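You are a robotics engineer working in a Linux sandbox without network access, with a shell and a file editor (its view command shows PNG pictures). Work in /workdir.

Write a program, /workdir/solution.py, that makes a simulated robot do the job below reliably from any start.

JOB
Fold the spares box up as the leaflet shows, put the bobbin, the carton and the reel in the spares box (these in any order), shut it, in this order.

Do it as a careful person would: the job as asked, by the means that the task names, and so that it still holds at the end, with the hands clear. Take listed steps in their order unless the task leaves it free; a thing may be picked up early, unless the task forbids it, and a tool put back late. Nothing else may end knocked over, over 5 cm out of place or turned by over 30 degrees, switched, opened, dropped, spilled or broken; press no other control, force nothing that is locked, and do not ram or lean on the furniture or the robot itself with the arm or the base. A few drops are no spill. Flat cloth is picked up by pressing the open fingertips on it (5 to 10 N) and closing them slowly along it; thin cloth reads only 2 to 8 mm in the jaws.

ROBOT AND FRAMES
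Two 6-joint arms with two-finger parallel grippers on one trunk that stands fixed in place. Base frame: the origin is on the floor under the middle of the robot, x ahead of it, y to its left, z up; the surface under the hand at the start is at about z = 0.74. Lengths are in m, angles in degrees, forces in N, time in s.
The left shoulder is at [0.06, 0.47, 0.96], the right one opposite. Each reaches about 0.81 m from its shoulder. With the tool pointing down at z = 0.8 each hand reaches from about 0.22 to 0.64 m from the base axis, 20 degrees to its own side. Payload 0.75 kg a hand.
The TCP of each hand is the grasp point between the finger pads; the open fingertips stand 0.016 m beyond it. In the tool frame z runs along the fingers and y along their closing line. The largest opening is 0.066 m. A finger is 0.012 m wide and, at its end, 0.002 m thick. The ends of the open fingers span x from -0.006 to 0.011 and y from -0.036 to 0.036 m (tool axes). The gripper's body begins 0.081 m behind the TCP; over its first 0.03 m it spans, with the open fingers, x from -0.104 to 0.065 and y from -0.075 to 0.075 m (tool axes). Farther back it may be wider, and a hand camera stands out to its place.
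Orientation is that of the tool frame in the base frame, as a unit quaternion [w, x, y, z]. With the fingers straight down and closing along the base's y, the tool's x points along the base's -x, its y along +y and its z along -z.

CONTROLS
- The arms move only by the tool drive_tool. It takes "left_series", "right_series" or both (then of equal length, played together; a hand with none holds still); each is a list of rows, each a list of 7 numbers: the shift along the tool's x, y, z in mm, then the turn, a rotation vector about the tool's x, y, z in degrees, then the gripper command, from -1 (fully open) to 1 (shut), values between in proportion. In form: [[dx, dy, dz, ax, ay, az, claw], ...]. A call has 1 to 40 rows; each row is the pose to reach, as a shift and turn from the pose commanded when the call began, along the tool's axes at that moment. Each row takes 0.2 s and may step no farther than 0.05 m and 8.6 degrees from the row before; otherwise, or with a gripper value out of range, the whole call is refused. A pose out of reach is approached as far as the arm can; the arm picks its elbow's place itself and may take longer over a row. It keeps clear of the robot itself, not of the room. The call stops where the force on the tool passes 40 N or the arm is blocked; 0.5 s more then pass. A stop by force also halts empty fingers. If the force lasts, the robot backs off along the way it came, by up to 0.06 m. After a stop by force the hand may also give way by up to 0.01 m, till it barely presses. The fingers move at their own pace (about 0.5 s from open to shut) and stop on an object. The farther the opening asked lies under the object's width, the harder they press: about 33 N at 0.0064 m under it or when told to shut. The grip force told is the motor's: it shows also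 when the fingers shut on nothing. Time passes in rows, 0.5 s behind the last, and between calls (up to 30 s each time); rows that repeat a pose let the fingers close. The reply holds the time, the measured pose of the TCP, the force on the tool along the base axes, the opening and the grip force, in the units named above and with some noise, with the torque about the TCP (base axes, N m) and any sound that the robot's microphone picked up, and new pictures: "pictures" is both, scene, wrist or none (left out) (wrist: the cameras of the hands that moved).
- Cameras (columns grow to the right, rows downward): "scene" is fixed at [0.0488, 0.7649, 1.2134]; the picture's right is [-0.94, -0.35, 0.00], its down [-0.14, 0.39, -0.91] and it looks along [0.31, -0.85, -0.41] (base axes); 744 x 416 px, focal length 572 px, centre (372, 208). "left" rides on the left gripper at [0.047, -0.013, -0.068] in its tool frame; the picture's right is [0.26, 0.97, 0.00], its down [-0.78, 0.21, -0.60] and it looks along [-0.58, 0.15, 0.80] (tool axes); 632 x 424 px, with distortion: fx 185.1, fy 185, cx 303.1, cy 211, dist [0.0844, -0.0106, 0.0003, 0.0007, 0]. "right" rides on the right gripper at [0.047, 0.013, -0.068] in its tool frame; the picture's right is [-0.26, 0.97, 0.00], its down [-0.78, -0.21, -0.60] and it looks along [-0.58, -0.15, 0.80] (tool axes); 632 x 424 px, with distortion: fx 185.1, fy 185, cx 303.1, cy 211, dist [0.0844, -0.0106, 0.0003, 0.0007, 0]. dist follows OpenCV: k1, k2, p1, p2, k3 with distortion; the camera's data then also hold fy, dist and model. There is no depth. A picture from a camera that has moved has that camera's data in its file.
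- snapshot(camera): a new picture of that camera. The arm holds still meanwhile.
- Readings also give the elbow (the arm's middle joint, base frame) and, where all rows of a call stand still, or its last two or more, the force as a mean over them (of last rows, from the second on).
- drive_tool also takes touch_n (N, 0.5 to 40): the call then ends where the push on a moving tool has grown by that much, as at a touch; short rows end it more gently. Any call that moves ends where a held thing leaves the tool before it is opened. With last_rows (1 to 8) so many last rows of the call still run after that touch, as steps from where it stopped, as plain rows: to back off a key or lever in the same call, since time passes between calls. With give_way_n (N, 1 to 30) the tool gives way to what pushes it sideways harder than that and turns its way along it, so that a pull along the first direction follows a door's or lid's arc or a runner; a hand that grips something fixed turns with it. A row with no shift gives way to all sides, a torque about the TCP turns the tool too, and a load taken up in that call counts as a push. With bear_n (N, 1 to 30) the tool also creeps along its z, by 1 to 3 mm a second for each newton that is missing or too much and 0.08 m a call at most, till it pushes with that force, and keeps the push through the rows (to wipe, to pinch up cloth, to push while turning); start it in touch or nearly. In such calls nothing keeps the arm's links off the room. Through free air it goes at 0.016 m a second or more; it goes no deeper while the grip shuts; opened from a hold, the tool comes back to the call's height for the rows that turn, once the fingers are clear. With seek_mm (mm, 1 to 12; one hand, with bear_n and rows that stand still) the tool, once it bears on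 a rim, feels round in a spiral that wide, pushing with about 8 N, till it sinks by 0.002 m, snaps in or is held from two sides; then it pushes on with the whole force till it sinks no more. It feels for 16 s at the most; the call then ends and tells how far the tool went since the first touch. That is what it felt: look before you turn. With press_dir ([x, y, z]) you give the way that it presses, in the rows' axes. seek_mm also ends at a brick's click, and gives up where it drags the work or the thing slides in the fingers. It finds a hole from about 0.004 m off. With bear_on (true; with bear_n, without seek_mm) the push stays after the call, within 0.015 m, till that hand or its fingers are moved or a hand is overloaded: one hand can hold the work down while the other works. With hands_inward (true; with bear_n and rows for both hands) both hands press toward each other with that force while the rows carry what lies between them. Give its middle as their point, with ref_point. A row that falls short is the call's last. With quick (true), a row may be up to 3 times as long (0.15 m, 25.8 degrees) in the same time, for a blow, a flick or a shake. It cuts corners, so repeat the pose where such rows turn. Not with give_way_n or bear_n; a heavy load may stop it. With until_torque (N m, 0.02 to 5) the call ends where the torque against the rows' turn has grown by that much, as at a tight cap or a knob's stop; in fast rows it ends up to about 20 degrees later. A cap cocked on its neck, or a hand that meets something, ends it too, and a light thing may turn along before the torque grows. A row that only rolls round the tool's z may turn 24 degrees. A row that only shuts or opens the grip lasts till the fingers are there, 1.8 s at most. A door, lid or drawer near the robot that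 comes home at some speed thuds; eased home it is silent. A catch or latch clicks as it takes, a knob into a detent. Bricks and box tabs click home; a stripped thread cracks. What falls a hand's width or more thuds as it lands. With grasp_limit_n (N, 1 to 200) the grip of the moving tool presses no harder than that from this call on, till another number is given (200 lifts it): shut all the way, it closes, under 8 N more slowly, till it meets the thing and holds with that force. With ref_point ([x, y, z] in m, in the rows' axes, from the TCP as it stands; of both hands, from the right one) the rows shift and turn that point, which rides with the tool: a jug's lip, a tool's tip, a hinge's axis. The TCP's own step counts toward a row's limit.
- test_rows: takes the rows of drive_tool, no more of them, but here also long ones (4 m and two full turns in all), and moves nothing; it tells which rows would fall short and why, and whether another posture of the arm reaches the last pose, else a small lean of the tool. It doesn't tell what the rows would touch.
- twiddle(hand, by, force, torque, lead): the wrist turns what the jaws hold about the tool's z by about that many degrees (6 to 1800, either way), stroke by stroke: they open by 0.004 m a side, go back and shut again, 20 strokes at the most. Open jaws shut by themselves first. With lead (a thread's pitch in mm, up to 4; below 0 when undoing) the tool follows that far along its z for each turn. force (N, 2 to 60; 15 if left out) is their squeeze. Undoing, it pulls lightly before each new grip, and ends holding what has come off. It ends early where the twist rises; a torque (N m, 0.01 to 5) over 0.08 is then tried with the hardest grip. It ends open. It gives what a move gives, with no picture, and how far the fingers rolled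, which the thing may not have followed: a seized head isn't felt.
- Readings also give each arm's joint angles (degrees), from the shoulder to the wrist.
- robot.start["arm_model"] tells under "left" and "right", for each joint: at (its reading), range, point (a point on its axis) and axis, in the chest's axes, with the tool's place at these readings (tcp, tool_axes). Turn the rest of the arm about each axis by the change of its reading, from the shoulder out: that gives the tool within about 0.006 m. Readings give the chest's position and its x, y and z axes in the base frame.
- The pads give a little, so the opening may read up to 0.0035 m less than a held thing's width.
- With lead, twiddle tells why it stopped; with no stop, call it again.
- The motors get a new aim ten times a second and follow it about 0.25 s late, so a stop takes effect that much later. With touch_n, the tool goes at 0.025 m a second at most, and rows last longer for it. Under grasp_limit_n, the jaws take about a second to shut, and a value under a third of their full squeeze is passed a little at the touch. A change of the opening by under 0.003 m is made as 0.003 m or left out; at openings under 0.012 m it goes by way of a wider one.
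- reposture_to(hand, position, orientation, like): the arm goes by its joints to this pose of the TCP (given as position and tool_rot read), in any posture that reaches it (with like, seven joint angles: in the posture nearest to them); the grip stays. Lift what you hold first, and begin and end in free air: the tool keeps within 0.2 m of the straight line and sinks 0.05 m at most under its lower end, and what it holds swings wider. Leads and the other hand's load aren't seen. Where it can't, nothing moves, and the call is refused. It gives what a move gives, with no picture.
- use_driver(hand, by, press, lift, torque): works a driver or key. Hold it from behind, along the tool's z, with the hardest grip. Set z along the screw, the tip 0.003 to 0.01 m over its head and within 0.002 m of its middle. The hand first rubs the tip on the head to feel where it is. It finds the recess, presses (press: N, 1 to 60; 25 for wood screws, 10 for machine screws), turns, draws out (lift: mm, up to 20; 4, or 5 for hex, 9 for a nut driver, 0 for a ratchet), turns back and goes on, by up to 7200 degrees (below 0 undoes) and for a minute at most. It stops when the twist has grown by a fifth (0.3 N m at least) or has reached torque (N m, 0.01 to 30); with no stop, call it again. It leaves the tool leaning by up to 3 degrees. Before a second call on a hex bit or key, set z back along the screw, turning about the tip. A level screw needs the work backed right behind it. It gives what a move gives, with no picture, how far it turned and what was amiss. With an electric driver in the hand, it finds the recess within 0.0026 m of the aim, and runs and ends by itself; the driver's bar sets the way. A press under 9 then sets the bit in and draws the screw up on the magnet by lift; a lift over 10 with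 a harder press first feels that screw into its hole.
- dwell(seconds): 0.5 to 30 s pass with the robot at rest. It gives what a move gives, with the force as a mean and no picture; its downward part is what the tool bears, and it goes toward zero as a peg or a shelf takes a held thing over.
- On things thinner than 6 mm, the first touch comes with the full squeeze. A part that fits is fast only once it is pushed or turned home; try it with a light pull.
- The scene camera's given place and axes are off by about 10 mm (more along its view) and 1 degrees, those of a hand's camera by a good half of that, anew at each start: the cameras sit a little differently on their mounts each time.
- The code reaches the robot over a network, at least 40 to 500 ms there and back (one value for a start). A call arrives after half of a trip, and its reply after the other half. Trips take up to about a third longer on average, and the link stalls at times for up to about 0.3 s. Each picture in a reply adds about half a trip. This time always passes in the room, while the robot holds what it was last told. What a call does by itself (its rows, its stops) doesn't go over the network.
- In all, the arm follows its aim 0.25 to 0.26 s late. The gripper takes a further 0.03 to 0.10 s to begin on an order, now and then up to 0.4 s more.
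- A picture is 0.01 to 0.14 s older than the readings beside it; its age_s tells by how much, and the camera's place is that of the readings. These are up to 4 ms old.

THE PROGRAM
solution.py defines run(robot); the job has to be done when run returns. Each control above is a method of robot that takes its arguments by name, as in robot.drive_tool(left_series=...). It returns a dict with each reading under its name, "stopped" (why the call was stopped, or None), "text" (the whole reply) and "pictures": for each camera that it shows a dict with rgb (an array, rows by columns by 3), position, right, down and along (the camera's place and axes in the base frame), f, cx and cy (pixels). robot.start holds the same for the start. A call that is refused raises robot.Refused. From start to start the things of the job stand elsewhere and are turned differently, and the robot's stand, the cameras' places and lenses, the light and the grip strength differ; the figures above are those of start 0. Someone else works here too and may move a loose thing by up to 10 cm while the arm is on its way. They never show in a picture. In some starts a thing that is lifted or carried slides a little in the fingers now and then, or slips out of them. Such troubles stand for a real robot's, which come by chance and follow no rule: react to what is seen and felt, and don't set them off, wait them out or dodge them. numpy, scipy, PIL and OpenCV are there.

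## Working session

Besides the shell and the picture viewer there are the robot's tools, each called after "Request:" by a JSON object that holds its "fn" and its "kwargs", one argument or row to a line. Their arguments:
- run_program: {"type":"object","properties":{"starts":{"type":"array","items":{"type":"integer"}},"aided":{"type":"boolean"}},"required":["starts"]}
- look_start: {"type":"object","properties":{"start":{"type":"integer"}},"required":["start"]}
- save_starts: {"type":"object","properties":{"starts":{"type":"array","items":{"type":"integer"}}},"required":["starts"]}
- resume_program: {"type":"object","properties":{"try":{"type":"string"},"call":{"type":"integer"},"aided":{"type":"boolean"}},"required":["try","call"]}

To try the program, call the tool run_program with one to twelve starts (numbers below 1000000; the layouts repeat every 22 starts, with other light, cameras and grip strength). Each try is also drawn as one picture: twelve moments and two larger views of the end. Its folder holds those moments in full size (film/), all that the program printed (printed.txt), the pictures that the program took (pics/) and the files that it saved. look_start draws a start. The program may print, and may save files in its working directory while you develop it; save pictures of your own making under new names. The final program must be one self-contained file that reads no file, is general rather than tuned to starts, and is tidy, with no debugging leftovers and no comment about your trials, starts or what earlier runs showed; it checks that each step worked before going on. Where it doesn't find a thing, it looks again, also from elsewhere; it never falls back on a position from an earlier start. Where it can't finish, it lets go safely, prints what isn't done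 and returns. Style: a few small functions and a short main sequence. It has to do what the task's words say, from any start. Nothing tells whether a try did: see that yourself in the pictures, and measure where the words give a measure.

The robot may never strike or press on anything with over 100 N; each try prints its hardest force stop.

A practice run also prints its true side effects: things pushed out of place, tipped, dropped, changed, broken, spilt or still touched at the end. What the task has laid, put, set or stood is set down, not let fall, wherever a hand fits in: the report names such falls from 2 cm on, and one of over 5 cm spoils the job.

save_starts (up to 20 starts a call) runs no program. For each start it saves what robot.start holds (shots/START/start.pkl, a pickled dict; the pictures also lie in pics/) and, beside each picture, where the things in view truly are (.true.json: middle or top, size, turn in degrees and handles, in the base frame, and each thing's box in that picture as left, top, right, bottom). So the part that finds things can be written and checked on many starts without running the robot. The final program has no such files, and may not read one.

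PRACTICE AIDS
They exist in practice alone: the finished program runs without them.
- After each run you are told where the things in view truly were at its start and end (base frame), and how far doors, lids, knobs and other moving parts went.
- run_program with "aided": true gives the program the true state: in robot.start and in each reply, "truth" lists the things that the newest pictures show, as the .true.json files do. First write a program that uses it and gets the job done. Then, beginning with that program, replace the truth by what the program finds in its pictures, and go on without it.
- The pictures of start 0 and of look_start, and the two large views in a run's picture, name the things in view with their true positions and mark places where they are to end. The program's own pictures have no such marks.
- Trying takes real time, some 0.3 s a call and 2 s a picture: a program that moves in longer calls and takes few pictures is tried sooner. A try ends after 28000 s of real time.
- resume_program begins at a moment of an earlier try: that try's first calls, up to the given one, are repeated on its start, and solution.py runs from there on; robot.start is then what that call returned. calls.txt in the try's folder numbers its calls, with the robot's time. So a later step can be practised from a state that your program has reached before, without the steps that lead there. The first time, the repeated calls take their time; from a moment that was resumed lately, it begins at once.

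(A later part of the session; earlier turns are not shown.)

```bash
cd /workdir; cat src/d_view.py src/d_z_things.py
```

```text
CORNERS = np.array([[8.7, 33, 14.2], [8.7, -33, 14.2]])
CELL = 4.0
MAP = np.stack(np.meshgrid(np.arange(60, 840, CELL), np.arange(-460, 460, CELL), [BENCH], indexing="ij"), -1)[:, :, 0]


class View:
    """A hand camera's picture without its distortion, and where it was taken from."""

    def __init__(self, picture, arm):
        self.arm, self.joints = arm, arm.joints
        p, R, _ = arm.forward(arm.joints)
        axes = turn(turn_of(np.column_stack([picture["right"], picture["down"], picture["along"]])))
        self.seat = R.T @ (np.array(picture["position"]) * 1000 - p), R.T @ axes
        self.place, self.axes = self.stand(*arm.errors)
        self.focal = np.array([picture["f"], picture.get("fy", picture["f"])])
        self.centre = np.array([picture["cx"], picture["cy"]])
        K = np.array([[self.focal[0], 0, self.centre[0]], [0, self.focal[1], self.centre[1]], [0, 0, 1]])
        lens = np.array(picture.get("dist", np.zeros(5)), float)
        rgb = cv2.undistort(np.ascontiguousarray(picture["rgb"]), K, lens).astype(np.float32)
        self.inside = cv2.erode(np.uint8(rgb.max(2) > 0), np.ones((7, 7)), borderValue=0) > 0
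        self.log = np.log(cv2.GaussianBlur(rgb, (0, 0), 0.8) + 8)

    def stand(self, offsets, footing, mount):
        """The camera's true place and axes, if the arm is off by this much."""
        p, R = self.arm.true(self.joints + offsets, footing)
        return p + R @ (self.seat[0] + mount[:3]), R @ turn(mount[3:]) @ self.seat[1]

    def balance(self, bench):
        """Sorts the pixels by their colour relative to the bench's."""
        self.colour = self.log - np.float32(bench)
        self.tint = self.colour @ np.float32([2, -1, -1])
        self.ground = (self.inside & (self.colour.mean(2) > -0.75) & (self.tint < 0.175)).astype(np.float32)
        self.card = (self.inside & (self.tint >= 0.175)).astype(np.float32)
        rows, columns = np.indices(self.inside.shape)
        dip = -np.dstack([(np.dstack([columns, rows]) - self.centre) / self.focal, np.ones_like(rows)]) @ self.axes[2]
        area = ((self.place[2] - BENCH) / self.focal[0]) ** 2 / np.maximum(dip, 0.1) ** 3
        self.sign = (self.card - self.ground) * np.float32(np.minimum(area, 8))
        return self

    def local(self, points):
        return (points - self.place) @ self.axes

    def pixels(self, points):
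        local = self.local(points)
        return self.centre + self.focal * local[..., :2] / np.maximum(local[..., 2:], 1e-3)

    def sample(self, image, pixels):
        return cv2.remap(image, np.float32(pixels).clip(-99, 999), None, cv2.INTER_LINEAR)

    def plan(self, image, height=0):
        """An image of this view as a map of the bench."""
        return self.sample(image, self.pixels(MAP + Z * height))

    def bench_colour(self):
        """The colour of the bright pixels in front of the robot that are less brown than the card."""
        near = (np.abs(MAP[..., 0] - 400) < 170) & (np.abs(MAP[..., 1]) < 260)
        colours = self.plan(self.log)[near & (self.plan(np.float32(self.inside)) > 0.99)]
        light = colours.mean(1)
        colours = colours[light > np.percentile(light, 95) - 0.4]
        tint = colours @ [2, -1, -1]
        return np.median(colours[np.abs(tint - np.percentile(tint, 25)) < 0.12], axis=0)

    def hull(self, points):
        """Those points of a convex body that make its outline."""
        local = self.local(points)
        points = points[np.abs(local[:, :2]).max(1) < 3 * local[:, 2]]
        if len(points) < 3:
            return points[:0]
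        return points[cv2.convexHull(np.float32(self.pixels(points)), returnPoints=False)[:, 0]]

    def cover(self, hulls):
        mask = np.zeros(self.inside.shape, np.uint8)
        for hull in hulls:
            if len(hull):
                cv2.fillConvexPoly(mask, np.int32(np.round(self.pixels(hull) * 16)), 1, shift=4)
        return mask

    def edges(self, box, reach):
        """Along the box's outline: how far off the card's edge is seen, and how a step would move the outline."""
        hulls = {name: self.hull(points) for name, points in box.solids().items()}
        names, points, normals = [], [], []
        for name, hull in hulls.items():
            corners = self.pixels(hull)
            sides = np.roll(corners, -1, 0) - corners
            ends = np.cumsum(np.linalg.norm(sides, axis=1))
            if len(hull) > 2:
                at = np.interp(np.arange(2, ends[-1], 4), np.r_[0, ends], np.arange(len(ends) + 1))
                index = at.astype(int)
                points.append(hull[index] + (np.roll(hull, -1, 0) - hull)[index] * (at % 1)[:, None])
                normals.append(sides[index, ::-1] * [1, -1] / np.linalg.norm(sides[index], axis=1)[:, None])
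                names += [name] * len(at)
        if not names:
            return np.zeros(0), np.zeros((0, 6 + len(HINGES)))
        names, points, normals = np.array(names), np.vstack(points), np.vstack(normals)
        along = np.arange(-reach - 3, reach + 4)
        lines = self.pixels(points)[:, None] + along[:, None] * normals[:, None]
        cover = self.sample(self.cover(hulls.values()), lines)
        free = ~cover[:, (along >= 2) & (along <= 5)].any(1)
        card, ground, tint = (self.sample(image, lines) for image in (self.card, self.ground, self.tint))
        found = (card[:, :-6] > 0.5) & (ground[:, 5:-1] > 0.5) & (ground[:, 6:] > 0.5)
        drop = tint[:, 2:-4] - tint[:, 4:-2]
        best = (found * drop * np.exp(-(along[3:-3] / reach) ** 2)).argmax(1).clip(1, 2 * reach - 1)
        before, peak, after = (drop[np.arange(len(best)), best + k] for k in (-1, 0, 1))
        keep = free & found[np.arange(len(best)), best] & (peak > 0.06) & (peak >= np.maximum(before, after))
        misses = best - reach + 0.5 * (before - after) / np.minimum(before - 2 * peak + after, -1e-6)
        names, points, normals = names[keep], points[keep], normals[keep] * self.focal
        local = self.local(points)
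        pull = np.c_[normals, -(normals * local[:, :2]).sum(1) / local[:, 2]] / local[:, 2:] @ self.axes.T
        slopes, frames = np.zeros((len(points), 6 + len(HINGES))), box.frames()
        for name in set(names):
            own = names == name
            slopes[own] = np.einsum("ijk,ik->ij", box.motions(name, points[own], frames), pull[own])
        return misses[keep], slopes


def fit(views, box, doubt, reaches=(20, 14, 9, 6, 4, 3, 3)):
    """Moves the box, by about as much as is in doubt, until its outline lies on the card's edges.

    Gives the box, the number of edge points that agree, and how well they fix each number of a step.
    """
    total, prior = np.zeros(len(doubt)), np.diag(1 / np.maximum(doubt, 1e-3) ** 2)
    for reach in reaches:
        misses, slopes = map(np.concatenate, zip(*(view.edges(box, reach) for view in views)))
        step, scale = np.zeros(len(doubt)), max(1.0, reach / 4)
        for width in (3 * scale, 2 * scale, scale, scale):
            weights = 0.1 / scale ** 2 / (1 + ((misses - slopes @ step) / width) ** 2)
            known = slopes.T @ (slopes * weights[:, None])
            step = np.linalg.solve(known + prior, slopes.T @ (weights * misses) - prior @ total)
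        box, total = box.changed(step), total + step
    return box, int((np.abs(misses - slopes @ step) < 1.5).sum()), known


def agreement(views, box):
    """Card less ground within the box's outline, in square mm of the bench behind it."""
    solids = box.solids().values()
    masks = [view.cover(map(view.hull, solids)) for view in views]
    return sum(cv2.mean(view.sign, mask)[0] * cv2.countNonZero(mask) for view, mask in zip(views, masks))


def search(views, box):
    """Shifts and turns the box for as long as that makes it cover clearly more card."""
    best = agreement(views, box)
    for size in (48, 24, 12):
        while True:
            moves = [Box.lying(*box.spot + np.multiply(step, (size, size, size / 3)), box.angles)
                     for step in itertools.product((-1, 0, 1), repeat=3)]
            scores = [agreement(views, move) for move in moves]
            if max(scores) <= best + 150 * len(views):
                break
            box, best = moves[np.argmax(scores)], max(scores)
    return box


def refold(views, box, expected):
    """The box with some creases at the angles that suit the views, or as expected where the views do not tell."""
    def score(angles):
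        return agreement(views, box.folded(angles)) - 3 * sum(abs(angles[name] - expected[name]) for name in angles)

    best = max(({name: angle * share for name, angle in expected.items()} for share in np.linspace(0, 1, 6)), key=score)
    for name in expected:
        best = max(({**best, name: angle} for angle in (expected[name], *range(0, 131, 10))), key=score)
    return box.folded(best)


def fingertips(views):
    """The directions in which one camera sees the near corners of its open fingertips."""
    view = views[0]
    rows, columns = np.nonzero(np.exp(np.max([each.colour.mean(2) for each in views], axis=0)) < 0.62)
    dark = (np.c_[columns, rows] - view.centre) / view.focal
    seen = []
    for corner in CORNERS:
        near, beyond = (bearing(point, *view.seat) for point in (corner, corner + [1, -np.sign(corner[1]), 0]))
        close = dark[np.linalg.norm(dark - near, axis=1) < 0.2]
        height = close @ unit(beyond - near)
        seen.append(close[height > height.max() - 1 / view.focal[0]].mean(0))
    return np.array(seen)


def bearing(points, place, axes):
    local = (points - place) @ axes
    return local[..., :2] / local[..., 2:]


def calibrate(views, box):
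    """Finds the errors of both arms and the blank's place from views of the flat blank.

    Gives the blank, and whether the views agree on it.
    """
    own = {view.arm: [each for each in views if each.arm is view.arm] for view in views}
    tips = {arm: fingertips(own[arm]) for arm in own}
    spread = np.repeat([2.5, 2.0, 0.4, 5.0, 0.6], [6, 3, 3, 3, 3])
    numbers = np.r_[box.spot, np.zeros(36)]

    def misses(numbers):
        box, errors = Box.lying(*numbers[:3]), dict(zip(own, numbers[3:].reshape(2, 3, 6)))
        out = []
        for view, seen, weight in sights:
            place, axes = view.stand(*errors[view.arm])
            D = view.axes @ axes.T
            out.append(weight @ np.r_[view.place + D @ (box.place - place) - seen.place, turn_of(D @ box.axes @ seen.axes.T)])
        for arm in own:
            (place, axes), mount = own[arm][0].seat, errors[arm][2]
            out += [(bearing(CORNERS, place + mount[:3], turn(mount[3:]) @ axes) - tips[arm]).ravel() / 0.004,
                    errors[arm].ravel() / spread]
        return np.concatenate(out)

    for reaches in ((36, 30, 24, 18, 12, 8, 5, 3), (16, 10, 6, 4, 3), (6, 4, 3, 3)):
        sights = []
        for view in views:
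            seen, count, known = fit([view], box, np.r_[20, 20, 20, 4, 4, 4, np.zeros(len(HINGES))], reaches)
            if count > 40:
                scatter = np.linalg.inv(3 * known[:6, :6] + 1e-4 * np.eye(6)) + np.diag(np.repeat([0.3, 0.08], 3) ** 2)
                sights.append((view, seen, np.linalg.cholesky(np.linalg.inv(scatter)).T))
        solution = least_squares(misses, numbers, x_scale="jac", loss="soft_l1", f_scale=3, max_nfev=10)
        numbers, box = solution.x, Box.lying(*solution.x[:3])
        for arm, errors in zip(own, numbers[3:].reshape(2, 3, 6)):
            arm.correct(errors)
        for view in views:
            view.place, view.axes = view.stand(*view.arm.errors)
    agree = [view for (view, _, _), miss in zip(sights, solution.fun[:6 * len(sights)].reshape(-1, 6)) if np.abs(miss).max() < 4]
    return box, all(sum(view in agree for view in own[arm]) >= 4 for arm in own)
SIZES = {"carton": (52, 30, 17), "bobbin": (36, 28, 18), "reel": (36, 36, 18)}


class Block:
    """A cuboid, for keeping clear of things."""

    def __init__(self, place, axes, low, high):
        self.place, self.axes, self.low, self.high = np.array(place, float), axes, np.array(low, float), np.array(high, float)

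    def distance(self, points):
        local = (points - self.place) @ self.axes
        beyond = np.maximum(self.low - local, local - self.high)
        return np.linalg.norm(np.maximum(beyond, 0), axis=-1) + np.minimum(beyond.max(-1), 0)


def item_points(name, shrink=0):
    """Points round an item's sides, with the origin under its middle."""
    length, width, height = SIZES[name]
    around = np.arange(0, 360, 15)
    ring = np.c_[cos(around), sin(around)]
    if name != "reel":
        ring /= np.abs(ring).max(1)[:, None]
    ring *= length / 2 - shrink, width / 2 - shrink
    return np.vstack([np.c_[ring, np.full(len(ring), z)] for z in (height - shrink, height / 2, 2 * shrink)])


def item_colour(view, name):
    """The pixels that have an item's colour: green, copper or blue."""
    red, green, blue = np.moveaxis(view.colour, 2, 0)
    own = {"carton": (green - red > 0.17) & (green - blue > -0.06), "bobbin": view.tint > 0.8,
           "reel": (blue - red > 0.5) & (blue - green > 0.4)}[name]
    return np.float32(own & view.inside & (view.colour.max(2) > -1.3))


def find_item(views, name):
    """Where an item lies (place and axes), or None. It is a small patch of its colour that stands alone."""
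    masks = [item_colour(view, name) for view in views]
    plains = [(view.ground + view.card) * (1 - mask) for view, mask in zip(views, masks)]
    votes, others = (sum(view.plan(image, 12) for view, image in zip(views, images)) for images in (masks, plains))
    share = votes / (votes + others + 0.2)
    middle, inner, outer = (cv2.boxFilter(share, -1, (n, n), normalize=False) for n in (5, 19, 27))
    alone = middle / 25 - (outer - inner) / 90
    if alone.max() < 0.25:
        return None
    place, yaw, points = MAP.reshape(-1, 3)[alone.argmax()], 0, item_points(name, 2)
    for reach, swing in ((14, 82), (4, 10)):
        shifts = np.linspace(-reach, reach, 9)
        places = place + np.array([(x, y, 0) for x in shifts for y in shifts])
        yaws = yaw + np.linspace(-swing, swing, 13)
        cloud = (places[:, None, None] + np.einsum("aij,pj->api", turn(yaws[:, None] * Z), points)).reshape(-1, len(points), 3)
        scores = sum(view.sample(cv2.GaussianBlur(mask - plain, (0, 0), 1.5), view.pixels(cloud)).mean(1)
                     for view, mask, plain in zip(views, masks, plains))
        place, yaw = places[scores.argmax() // len(yaws)], yaws[scores.argmax() % len(yaws)]
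    return place, turn(Z * yaw)
```

```bash
cd /workdir; cat src/e_rig.py src/f_look.py
```

```text
def lean(side, inward, ahead=0, camera=-X):
    """Tool axes with the fingers leaning toward the box's middle and ahead, and the camera on the given side."""
    z = turn(Y * -ahead) @ [0, -side * sin(inward), -cos(inward)]
    x = unit(camera - z * (camera @ z))
    return np.column_stack([x, np.cross(z, x), z])


def shifted(waypoint, shift):
    return (waypoint[0] + shift, *waypoint[1:])


class Rig:
    """The robot's two arms and cameras, and what is known of the box and the items."""

    def __init__(self, robot):
        self.robot = robot
        self.arms = {side: Arm(side, robot.start) for side in NAME}
        self.box = Box.lying(330, 0, 0)
        self.items, self.bench, self.heard = {}, {}, ""

    @property
    def near(self):
        """The side of the arm that is nearer to the box."""
        return LEFT if self.box.place[1] > 0 else RIGHT

    def at(self, tip, R, gap, finger=0, force=(0, 0, 0)):
        """A waypoint for a fingertip (finger 1 or -1) or the point between both, given in the box's frame."""
        R = self.box.axes @ R
        return self.box.place + self.box.axes @ tip - R @ [0, finger * gap / 2, 16], R, gap, self.box.axes @ force

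    def note(self, reply):
        self.heard += " ".join(re.findall("heard.*", reply["text"]))
        for arm in self.arms.values():
            arm.read(reply)

    def move(self, paths, pace=25, hold=0, swing=False):
        """Takes one hand or both through waypoints, at so many mm a row."""
        plans = {side: self.arms[side].plan(path, pace, swing) for side, path in paths.items()}
        count = max(map(len, plans.values())) + hold
        plans = {side: plan + plan[-1:] * (count - len(plan)) for side, plan in plans.items()}
        done = 0
        while done < count:
            reply = self.robot.drive_tool(**{NAME[side] + "_series": self.arms[side].rows(plan[done:done + 40])
                                             for side, plan in plans.items()})
            self.note(reply)
            why = reply["stopped"] or ("a pose is out of reach" if "out of reach" in reply["text"] else "")
            if not why:
                done += 40
                continue
            for arm in self.arms.values():
                arm.command = arm.told
            if "held thing" not in why:
                raise Trouble(why)
            done += int(re.search(r"row (\d+)", why).group(1))

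    def settle(self, goals):
        """Moves to waypoints in free air and trims the arms there, for fine work close by."""
        self.move({side: [goal] for side, goal in goals.items()}, pace=15, hold=1)
        for side in goals:
            self.arms[side].trim()

    def wait(self, seconds):
        self.note(self.robot.dwell(seconds=seconds))

    def fly(self, goals, height=70, hold=0):
        """Takes off any push and lifts the fingertips to this height, then swings the arms to their goals."""
        lifts = {}
        for side in goals:
            arm = self.arms[side]
            p, R = arm.aimed()
            rise = BENCH + height - p[2] - 16 * R[2, 2] + abs(R[2, 1]) * arm.gap / 2
            if rise > 3:
                steps = (0, 2, rise) if arm.force.any() else (rise,)
                lifts[side] = [(p + Z * step, R, arm.gap, np.zeros(3)) for step in steps]
        if lifts:
            self.move(lifts, pace=30)
        self.move({side: [goal] for side, goal in goals.items()}, swing=True, hold=hold)

    def park(self, sides=NAME):
        """Takes the hands up beside the box, from where they see it."""
        self.fly({s: self.at((10, s * 130, 110), lean(s, 25, -10), WIDE) for s in sides}, hold=1)

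    def let_go(self):
        """Opens what is gripped and draws each low hand back the way its fingers point."""
        for side, arm in self.arms.items():
            arm.relax()
            p, R = arm.aimed()
            gap = min(WIDE, arm.width + 16) if arm.width > 1 else 0
            arm.gap = arm.width
            if p[2] < BENCH + 115:
                try:
                    self.move({side: [(p - R[:, 2] * back, R, gap, np.zeros(3)) for back in (0, 50)]}, pace=12)
                except Trouble:
                    arm.relax()

    def views(self, sides=NAME):
        views = [View(self.robot.snapshot(camera=NAME[side])["pictures"][NAME[side]], self.arms[side]) for side in sides]
        for side, view in zip(sides, views):
            if side not in self.bench:
                self.bench[side] = view.bench_colour()
            view.balance(self.bench[side])
        return views
def survey(rig):
    """Looks at the flat blank from all round, to find it and the items and to calibrate the arms."""
    def look_from(u, v, z, inward, ahead, toward):
        rig.fly({s: rig.at((u, s * v, z), lean(s, inward, ahead, toward * [1, s, 1]), WIDE) for s in NAME}, hold=1)
        return rig.views()

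    rig.box = Box.lying(330, 0, 0)
    views = look_from(30, 140, 200, 10, 0, -X)
    box = search(views, rig.box)
    rig.box = Box.lying(np.clip(box.place[0], 300, 340), np.clip(box.place[1], -40, 40), 0)
    for pose in ((20, 105, 150, 35, -12, -X), (70, 120, 150, 15, 28, -X), (50, 130, 95, 38, -10, Y),
                 (-10, 150, 160, 0, 10, Y), (10, 110, 160, 20, -15, X)):
        views += look_from(*pose)
    rig.box, agree = calibrate(views, box)
    if not agree:
        raise Trouble("the views of the flat box do not agree")
    note_items(rig, views)


def note_items(rig, views):
    for name in SIZES:
        found = find_item(views, name)
        if found:
            rig.items[name] = found


def track(rig, views, expected):
    """Brings the box up to date from these views; expected has the creases that may have changed much."""
    box = refold(views, rig.box, expected)
    doubt = np.r_[8, 8, 0, 0, 0, 3, [8 if name in expected else 4 if name in box.angles and box.angles[name] > 5 else 0.5
                                    for name in HINGES]]
    box, count, _ = fit(views, box, doubt)
    other = search(views, box)
    if other is not box:
        doubt[:6] *= 3
        other, support, _ = fit(views, refold(views, other, expected), doubt, (36, 28, 20, 14, 9, 6, 4, 3, 3))
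        if support > count:
            box, count = other, support
    if count < 30:
        raise Trouble("the box is not seen")
    rig.box = box


def look(rig, sides=NAME, expected={}):
    """A look just before touching the box. If it is no longer where it was, the step has to begin again."""
    before = rig.box.spot
    track(rig, rig.views(sides), expected)
    if np.any(np.abs(rig.box.spot - before) > (15, 15, 7)):
        raise Trouble("the box has moved")


def check(rig, wanted={}):
    """Draws both hands back and sees that creases stand as wanted (least, usual, most). Gives the views."""
    rig.park()
    views = rig.views()
    track(rig, views, {name: usual for name, (_, usual, _) in wanted.items()})
    for name, (least, _, most) in wanted.items():
        if not least <= rig.box.angles[name] <= most:
            raise Trouble(f"the {name} stands at {rig.box.angles[name]:.0f} degrees")
    return views


def achieve(rig, step, *details, tries=4):
    """Does a step, and does it again after a fresh look where it goes wrong."""
    for attempt in range(tries):
        try:
            if attempt and rig.bench:
                check(rig)
            return step(rig, *details)
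        except Trouble as why:
            reason = f"{' '.join(map(str, (step.__name__, *details)))}: {why}"
            print("Went wrong:", reason)
            rig.let_go()
    raise Trouble(reason)
```

```bash
cd /workdir; cat src/g_spot.py src/h_fold.py src/j_shut.py
```

```text
def item_cloud(rig, names):
    return np.vstack([np.full((1, 3), 1e4)] + [item_points(name) @ rig.items[name][1].T + rig.items[name][0]
                                                for name in names if name in rig.items])


def room(items, box, u0, u1, v0, v1):
    """How far the items are from a patch of the bench, given in the box's frame."""
    return Block(box.place, box.axes, (u0, min(v0, v1), -99), (u1, max(v0, v1), 99)).distance(items).min()


def edge_room(items, box, side, places, v):
    """The room for a finger outside an edge of the box, and the best of these places along it."""
    return max(((min(room(items, box, u - 12, u + 12, side * v, side * (v + 42)), 12), u) for u in places), key=lambda pair: pair[0])


def room_for_sides(items, box):
    return min(room(items, box, -122, 116, -121, 121), room(items, box, 140, 220, -109, 109),
               box.place[0] - 298 - 1.2 * abs(box.spot[2]),
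               *(edge_room(items, box, side, SIDE_PLACES, 121)[0] for side in NAME), 12)


def room_for_wings(items, box):
    return min(room(items, box, 140, 220, -109, 109), room(items, box, 272, 300, -45, 45),
               *(edge_room(items, box, side, WING_PLACES, 109)[0] for side in NAME), 12)


def room_for_front(items, box):
    return min(room(items, box, -142, -118, 0, 150 if box.place[1] > 0 else -150), 12)


def room_for_lid(items, box):
    """Room to reach under the lid, and to pick up what lies beside the box or behind it."""
    return min(room(items, box, 150, 180, 0, 115 if box.place[1] > 0 else -115), 12) + min(room(items, box, -70, 330, -80, 80), 70) / 5


def choose_spot(rig, xs, need=lambda items, box: 0, yaws=(0,)):
    """A place for the box, as near the robot's middle and as straight as the items allow."""
    def score(spot):
        box = Box.lying(*spot)
        body = min(room(items, box, -164, end, -78, 78), room(items, box, -68, 68, -100, 100), 12)
        return body + need(items, box) - 0.05 * abs(abs(spot[1]) - 25) - 0.15 * abs(spot[2]) - 0.01 * abs(spot[1] - rig.box.place[1])

    items, end = item_cloud(rig, SIZES), 248 if rig.box.angles.get("flap", 0) > 45 else 272
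    return np.array(max(itertools.product(xs, range(-65, 66, 10), yaws), key=score), float)


def way_to(rig, spot, waypoints):
    """Both hands' paths as they go along with the box to a spot."""
    start, paths = rig.box.spot, {side: [] for side in NAME}
    for between in np.linspace(start, spot, int(np.max(np.abs(spot - start) / (10, 10, 3))) + 2)[1:]:
        rig.box = Box.lying(*between, rig.box.angles)
        for side in NAME:
            paths[side].append(waypoints(side))
    return paths


def arrived(rig, spot):
    return np.all(np.abs(rig.box.spot - spot) < (8, 8, 4))


def slide_out(rig):
    """Slides the flat blank by its back ears to where it can be folded."""
    def tip(side, z, press=0):
        point = np.array([85, side * 99, z])
        far = np.linalg.norm((rig.box.place + rig.box.axes @ point - rig.arms[side].points[1])[:2])
        return rig.at(point, lean(side, np.clip((far - 490) / 4, 5, 38)), 0, force=Z * -press)

    spot = choose_spot(rig, (310, 320, 330), room_for_sides, range(-10, 11, 5))
    for _ in range(4):
        rig.fly({s: tip(s, 60) for s in NAME})
        look(rig)
        rig.move({s: [tip(s, 8), tip(s, 3), tip(s, 3, 10)] for s in NAME}, hold=1)
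        paths = way_to(rig, spot, lambda s: tip(s, 3, 10))
        for side, path in paths.items():
            drag = 7 * unit(path[-1][0] - rig.arms[side].aimed()[0])
            paths[side] = [(p, R, gap, force + drag) for p, R, gap, force in path]
        rig.move(paths, hold=1)
        for arm in rig.arms.values():
            arm.relax()
        note_items(rig, check(rig))
        if arrived(rig, spot):
            return
    raise Trouble("the blank does not follow the fingers")


def wall(rig, side, gap, z=24, v=76.3, ahead=0, tilt=0, press=0):
    """A waypoint for gripping a side wall. The box may be tilted about its front edge, or its back edge as that is drawn nearer."""
    pivot, T = np.array([66.5 * np.sign(tilt), 0, 1.5]), turn(Y * tilt)
    tip = pivot + T @ ([35, side * v, z] - pivot) - X * 0.75 * max(tilt, 0)
    return rig.at(tip, T @ lean(side, 0, ahead), gap, force=Z * -press)


def grip_walls(rig, ahead=0):
    v = 76.3 + 30 * np.mean([cos(rig.box.angles[name + " side"]) for name in NAME.values()])
    rig.fly({s: wall(rig, s, 44, 72, v, ahead) for s in NAME})
    look(rig)
    rig.move({s: [wall(rig, s, 44, 60, v, ahead), wall(rig, s, 44, 24, v, ahead), wall(rig, s, 0, ahead=ahead)] for s in NAME}, hold=1)
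    if not all(0.8 < arm.width < 6 for arm in rig.arms.values()):
        raise Trouble("the side walls are not in the fingers")


def carry(rig, spot, ahead=0):
    rig.move(way_to(rig, spot, lambda side: wall(rig, side, 0, ahead=ahead)), hold=1)


def rock(rig, angle, seconds, ahead=0):
    """Tilts the box by its side walls, so that the bench folds the flat panel behind that edge."""
    tilts = np.linspace(0, angle, int(abs(angle) / 6) + 2)
    rig.move({s: [wall(rig, s, 0, ahead=ahead, tilt=tilt) for tilt in tilts[1:]] for s in NAME}, hold=1)
    rig.wait(seconds)
    rig.move({s: [wall(rig, s, 0, ahead=ahead, tilt=tilt) for tilt in tilts[-2::-1]] + [wall(rig, s, 0, 22, ahead=ahead)] for s in NAME})


def release_walls(rig, sides=NAME, ahead=0):
    rig.move({s: [wall(rig, s, gap, z, v, ahead) for gap, z, v in ((0, 24, 76.3), (32, 24, 78), (32, 72, 80))] for s in sides})


def move_box(rig, xs, need):
    spot = choose_spot(rig, xs, need, range(-10, 11, 5))
    grip_walls(rig)
    carry(rig, spot)
    release_walls(rig)
    note_items(rig, check(rig))
    if not arrived(rig, spot):
        raise Trouble("the box did not come along")
SIDE_PLACES = (0, 18, -18, 35, -35)
WING_PLACES = (182, 165, 203)
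STROKES = ((12, 10), (12, 10), (42, 12), (8, 7), (20, 13), (42, 9), (12, 10))


def pin(rig, side, u, v, inward, ahead, other):
    """Holds the card down with one hand, and brings the other to a waypoint."""
    def tip(z, press=0):
        return rig.at((u, side * v, z), lean(side, inward, ahead), 0, force=Z * -press)

    rig.fly({side: tip(70), -side: other})
    look(rig)
    rig.move({side: [tip(10), tip(3), tip(3, 18)]}, hold=1)


def behind(rig, hinge, out, R):
    """Waypoints for the finger outside a panel: its distance from the hinge, its height, and its push and lift."""
    finger = np.sign(R[:, 1] @ out)
    return lambda gap, d, z, push=0, lift=0: rig.at(hinge + out * d + Z * z, R, gap, finger, Z * lift - out * push)


def arc(finger, gap, radius, angle, push=0):
    """The waypoint behind a panel that stands at this angle."""
    return finger(gap, radius * cos(angle) + 2 * sin(angle), 1.5 + radius * sin(angle) - 2 * cos(angle),
                  push * sin(angle), push * cos(angle))


def lift_edge(rig, side, name, leaning, gap, r):
    """Rubs the edge of a flat panel upward until it stays raised, then gets under it and stands it up."""
    for tilt, push in STROKES:
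        finger = leaning(tilt)
        rig.fly({side: finger(gap, r + 6, 60)}, height=55)
        look(rig, expected={name: 12})
        if rig.box.angles[name] > 14:
            break
        rig.settle({side: finger(gap, r + 6, 10)})
        rig.move({side: [finger(gap, r + 4.5, *point) for point in ((4,), (0,), (0, 0, -7))]})
        rig.move({side: [finger(gap, r, 0, push, -6)]})
        rig.move({side: [finger(gap, r - back, z, push, 2) for back, z in ((1, 12), (3, 24), (7, 36))]})
        rig.move({side: [finger(gap, r + 8, 45)]})
    else:
        raise Trouble(f"the {name} does not come up")
    finger = leaning(42)
    rig.fly({side: finger(gap, r + 9, 45)}, height=40)
    rig.settle({side: finger(gap, r + 9, 12)})
    path = [(r + 6, 4), (r - 4, 4)] + [(r * cos(a), 0.78 * r * sin(a), 4, 2) for a in (25, 38, 52, 65)]
    rig.move({side: [finger(gap, *point) for point in path]})


def fold_side(rig, side):
    def leaning(tilt):
        return behind(rig, np.array([u, side * 76.3, 0]), side * Y, lean(side, tilt))

    u = edge_room(item_cloud(rig, SIZES), rig.box, side, SIDE_PLACES, 121)[1]
    pin(rig, -side, u / 2, 25, 28, 0, leaning(12)(WIDE, 51, 60))
    lift_edge(rig, side, NAME[side] + " side", leaning, WIDE, 45)
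    rig.move({side: [arc(leaning(42), WIDE, 33, angle, 2) for angle in range(75, 136, 15)]})
    rig.wait(15)
    rig.move({side: [arc(leaning(42), WIDE, 33, angle) for angle in range(120, 50, -15)]})
    check(rig, {NAME[side] + " side": (68, 81, 100)})


def fold_ears(rig, side):
    """Takes each ear of a side wall by its faces and swings it well inward."""
    def ear(end, angle, gap, z=25, out=0):
        along = np.array([end * cos(angle), -side * sin(angle), 0])
        z_axis, x_axis = along * sin(13) - Z * cos(13), -along * cos(13) - Z * sin(13)
        return rig.at([end * 63.2, side * (76.3 + out), z] + 45 * along, np.column_stack([x_axis, np.cross(z_axis, x_axis), z_axis]), gap)

    wanted = {NAME[side] + " back ear": (66, 88, 115), NAME[side] + " front ear": (66, 83, 100)}
    for name, end, seconds in zip(wanted, (1, -1), (8, 0.5)):
        angle = rig.box.angles.get(name, 0)
        if angle >= wanted[name][0]:
            continue
        if rig.arms[-side].force.any():
            rig.fly({side: ear(end, angle, 54, 70, 6)})
        else:
            pin(rig, -side, 160, 60, 35, 10, ear(end, angle, 54, 70, 6))
            look(rig, [side])
        rig.move({side: [ear(end, angle, 54, 60, 6), ear(end, angle, 54, 25, 6), ear(end, angle, 0)]}, hold=1)
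        rig.move({side: [ear(end, a, 0) for a in np.linspace(angle, 158, 24)[1:]]})
        rig.wait(seconds)
        rig.move({side: [ear(end, a, 0) for a in np.linspace(158, 100, 9)[1:]] + [ear(end, 90, 30), ear(end, 90, 30, 70)]})
        look(rig, [side], {name: wanted[name][1]})
    check(rig, wanted)


def fold_flap(rig):
    """Folds the flap short of square, so that it will rub on the front wall and hold the lid."""
    side = rig.near
    finger = behind(rig, np.array([235, side * 22, 0]), X, lean(side, 35, -7, side * Y))
    pin(rig, -side, 155, -18, 36, 18, finger(46, 43, 60))
    lift_edge(rig, side, "flap", lambda tilt: finger, 46, 36.7)
    rig.move({side: [arc(finger, 46, 26, angle, 3) for angle in (80, 95, 110, 125)]}, hold=3)
    rig.move({side: [arc(finger, 46, 26, angle) for angle in (105, 85, 65)] + [finger(46, 30, 30)]})
    check(rig, {"flap": (52, 68, 90)})


def fold_wing(rig, side):
    """Folds a wing flat onto the lid, so that it springs back to lean a little inward."""
    def leaning(tilt, ahead=0):
        return behind(rig, np.array([u, side * 72, 0]), side * Y, lean(side, tilt, ahead))

    u = edge_room(item_cloud(rig, SIZES), rig.box, side, WING_PLACES, 109)[1]
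    pin(rig, -side, u, 14, 24, 10, leaning(12)(WIDE, 43, 60))
    lift_edge(rig, side, NAME[side] + " wing", leaning, WIDE, 37)
    over = leaning(34, 10)
    way = ((80, 46), (90, 44), (110, 40), (130, 32), (150, 28), (165, 26))
    rig.move({side: [arc(over, gap, 26.6, angle, 3) for angle, gap in way] + [over(26, -26.6, 6, 0, -10)]}, hold=1)
    rig.wait(3)
    rig.move({side: [over(26, -26.6, 6)] + [arc(over, gap, 26.6, angle) for angle, gap in way[-2::-1]]})
    check(rig, {NAME[side] + " wing": (90, 100, 125)})


def raise_front(rig, side):
    """Reaches under the front wall from the side and creases it upright."""
    def finger(u, v, z):
        return rig.at((u, side * v, z), turn(Z * -side * 10) @ lean(side, 53), WIDE, side)

    def under(angle, v):
        return finger(-66.4 - 68 * cos(angle) - 12 * sin(angle), v, 2 + (68 - 12 * cos(angle)) * sin(angle))

    rig.fly({side: finger(-130, 97, 70)})
    look(rig, [side], {"front wall": 20})
    rig.move({side: [finger(-130, 92, 8), finger(-130, 88, 3), finger(-130, 64, 4)]})
    rig.move({side: [under(angle, 60) for angle in (15, 30, 45)] + [under(angle, 55) for angle in (60, 75, 86)]}, hold=5)
    rig.move({side: [under(angle, 55) for angle in (70, 55, 40)] + [finger(-135, 100, 55), finger(-100, 130, 80)]})


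def roll_front(rig, side):
    """Pushes the front wall up, rolls its inner wall over the ears, pinches both together and presses the tabs home."""
    def finger(u, z, gap, ahead=20, press=0):
        R = lean(side, 15, ahead, side * Y)
        return rig.at((u, side * 38, z), R, gap, np.sign(R[0, 1]), Z * -press)

    rig.fly({side: finger(-120, 120, 0, 12)}, height=120)
    for pace, hold, points in (
            (12, 0, [(-150, 100, 0, 12), (-150, 54, 0, 12), (-122, 70, 0), (-100, 80, 20), (-72, 84, 40)]),
            (10, 0, [(-48, 79, 52), (-36, 66, 56)]),
            (8, 1, [(-29, 52, 56), (-27, 46, 46, 20, 3)]),
            (8, 1, [(-27, 36, 45, 15, 4), (-30, 26, 42, 10, 4)]),
            (8, 1, [(-35, 18, 37, 4, 4), (-40, 11, 32, 0, 4)]),
            (8, 3, [(-52, 9, 17, 0), (-63.4, 9, 0, 0)]),
            (25, 0, [(-48, 9, 30, 0), (-48, 70, 30, 0)])):
        rig.move({side: [finger(*point) for point in points]}, pace, hold)
    seat = [rig.at((-62, side * 20, z), lean(side, 20), 0, force=Z * -press) for z, press in ((75, 0), (52, 0), (48, 14))]
    rig.fly({side: seat[0]})
    rig.move({side: seat[1:]}, hold=2)


def fold_front(rig):
    spot = choose_spot(rig, (366,), room_for_front)
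    grip_walls(rig)
    carry(rig, spot)
    rock(rig, -52, 0.5)
    side = rig.near
    release_walls(rig, [side])
    rig.move({-side: [wall(rig, -side, 0, 22, press=5)]})
    raise_front(rig, side)
    roll_front(rig, side)
    rig.park([side])
    release_walls(rig, [-side])
    note_items(rig, check(rig, {"front wall": (80, 89, 100), "wall top": (60, 84, 115), "inner wall": (65, 96, 120)}))


def crease_back(rig):
    """Tilts the box backward, so that the back wall stays raised enough to reach under the lid."""
    spots = choose_spot(rig, (262,)), choose_spot(rig, (360,), room_for_lid)
    grip_walls(rig, 30)
    carry(rig, spots[0], 30)
    rock(rig, 66, 10, 30)
    carry(rig, spots[1], 30)
    release_walls(rig, ahead=30)
    note_items(rig, check(rig, {"back wall": (20, 30, 70)}))


def lid_finger(rig, side, u, v, z, inward=32, ahead=0, force=(0, 0, 0)):
    return rig.at((u, side * v, z), lean(side, inward, ahead), 0, force=force)


def raise_lid(rig):
    """With the front wall held, pushes the back wall upright and creases the lid forward."""
    def grip(gap, back=0, press=0):
        R = lean(-side, 30, 0, -side * Y)
        return rig.at([-63.2, -side * 42, 28] - R[:, 2] * back, R, gap, force=Z * -press)

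    def push(pace, *points):
        rig.move({side: [lid_finger(rig, side, *point) for point in points]}, pace)

    side = rig.near
    rig.fly({-side: grip(36, 50), side: lid_finger(rig, side, 160, 125, 65, 45)})
    look(rig)
    rig.move({-side: [grip(36, 40), grip(36), grip(0), grip(0, 0, 4)], side: [lid_finger(rig, side, 165, 100, 22, 45)]}, hold=1)
    if not 5 < rig.arms[-side].width < 12:
        raise Trouble("the front wall is not in the fingers")
    push(12, (165, 58, 16, 45))
    push(7, (141, 58, 23, 45), (131, 58, 43, 45, -3), (115, 58, 61, 44, -10), (95, 55, 73, 42, -18),
         (74, 50, 78, 40, -25), (66, 47, 79, 38, -22), (57, 45, 77, 36, -15), (47, 45, 71, 33, -5))
    rig.wait(10)
    push(12, (57, 45, 77, 36, -15), (80, 47, 76, 38, -25), (125, 50, 72, 40, -25), (140, 125, 80, 45, -20))
    rig.move({-side: [grip(0), grip(26), grip(26, 50)]})
    check(rig, {"back wall": (40, 52, 80), "lid": (10, 25, 45)})


def fold_box(rig):
    achieve(rig, slide_out)
    for step in (fold_side, fold_ears):
        for side in NAME:
            achieve(rig, step, side)
    achieve(rig, move_box, (255, 265, 275), room_for_wings)
    achieve(rig, fold_flap)
    for side in NAME:
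        achieve(rig, fold_wing, side)
    for step in (fold_front, crease_back, raise_lid):
        achieve(rig, step)
def shut(rig):
    """Swings the lid down while the other hand holds the front wall and, leaning over it, guides the flap in."""
    def guide(u, z, ahead, press=0):
        return rig.at((u, -side * 20, z), lean(-side, 8, ahead), 0, force=(press / 6, 0, -press))

    def lid(u, z, inward=32, ahead=0, press=0):
        return lid_finger(rig, side, u, 35, z, inward, ahead, (-2 if press else 0, 0, -press))

    side = rig.near
    rig.fly({-side: guide(-75, 85, 35), side: lid_finger(rig, side, 140, 125, 85, 45, -20)})
    look(rig)
    rig.move({-side: [guide(-62, 62, 35), guide(-62, 58, 35), guide(-62, 52, 35, 16)],
              side: [lid_finger(rig, side, 135, 50, 78, 40, -25), lid(120, 82, 36, -25)]}, hold=1)
    for point in ((97, 82, 36, -25), (72, 84, 36, -25), (50, 84, 34, -15), (39, 77, 32, -5)):
        rig.move({side: [lid(*point)]}, pace=8)
    for pace, (u, z, press), holder in ((8, (37, 74.5, 0), (-61, 51, 22)), (8, (36, 73, 0), (-61, 50, 10)), (4, (32, 67, 3), (-61, 50, 13)),
                                        (4, (30, 62, 5), (-61, 51, 22)), (4, (28, 57, 7), (-62, 52, 32))):
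        rig.move({side: [lid(u, z, press=press)], -side: [guide(*holder, 16)]}, pace)
    rig.move({-side: [guide(-64, 53, 32), guide(-75, 62, 32), guide(-75, 85, 25), guide(-40, 85, 20)]})
    rig.move({side: [lid(26, 50, press=6)], -side: [guide(-40, 55, 20), guide(-40, 51, 20, 10)]}, pace=6, hold=4)
    rig.wait(5)
    rig.move({side: [lid(26, 50), lid(26, 90)]}, pace=10)
    rig.move({-side: [guide(-40, 51, 20), guide(-40, 90, 20)]}, pace=10)
    rig.wait(5)
    check(rig, {"back wall": (80, 87, 95), "lid": (86, 95, 102), "flap": (60, 85, 110)})
```

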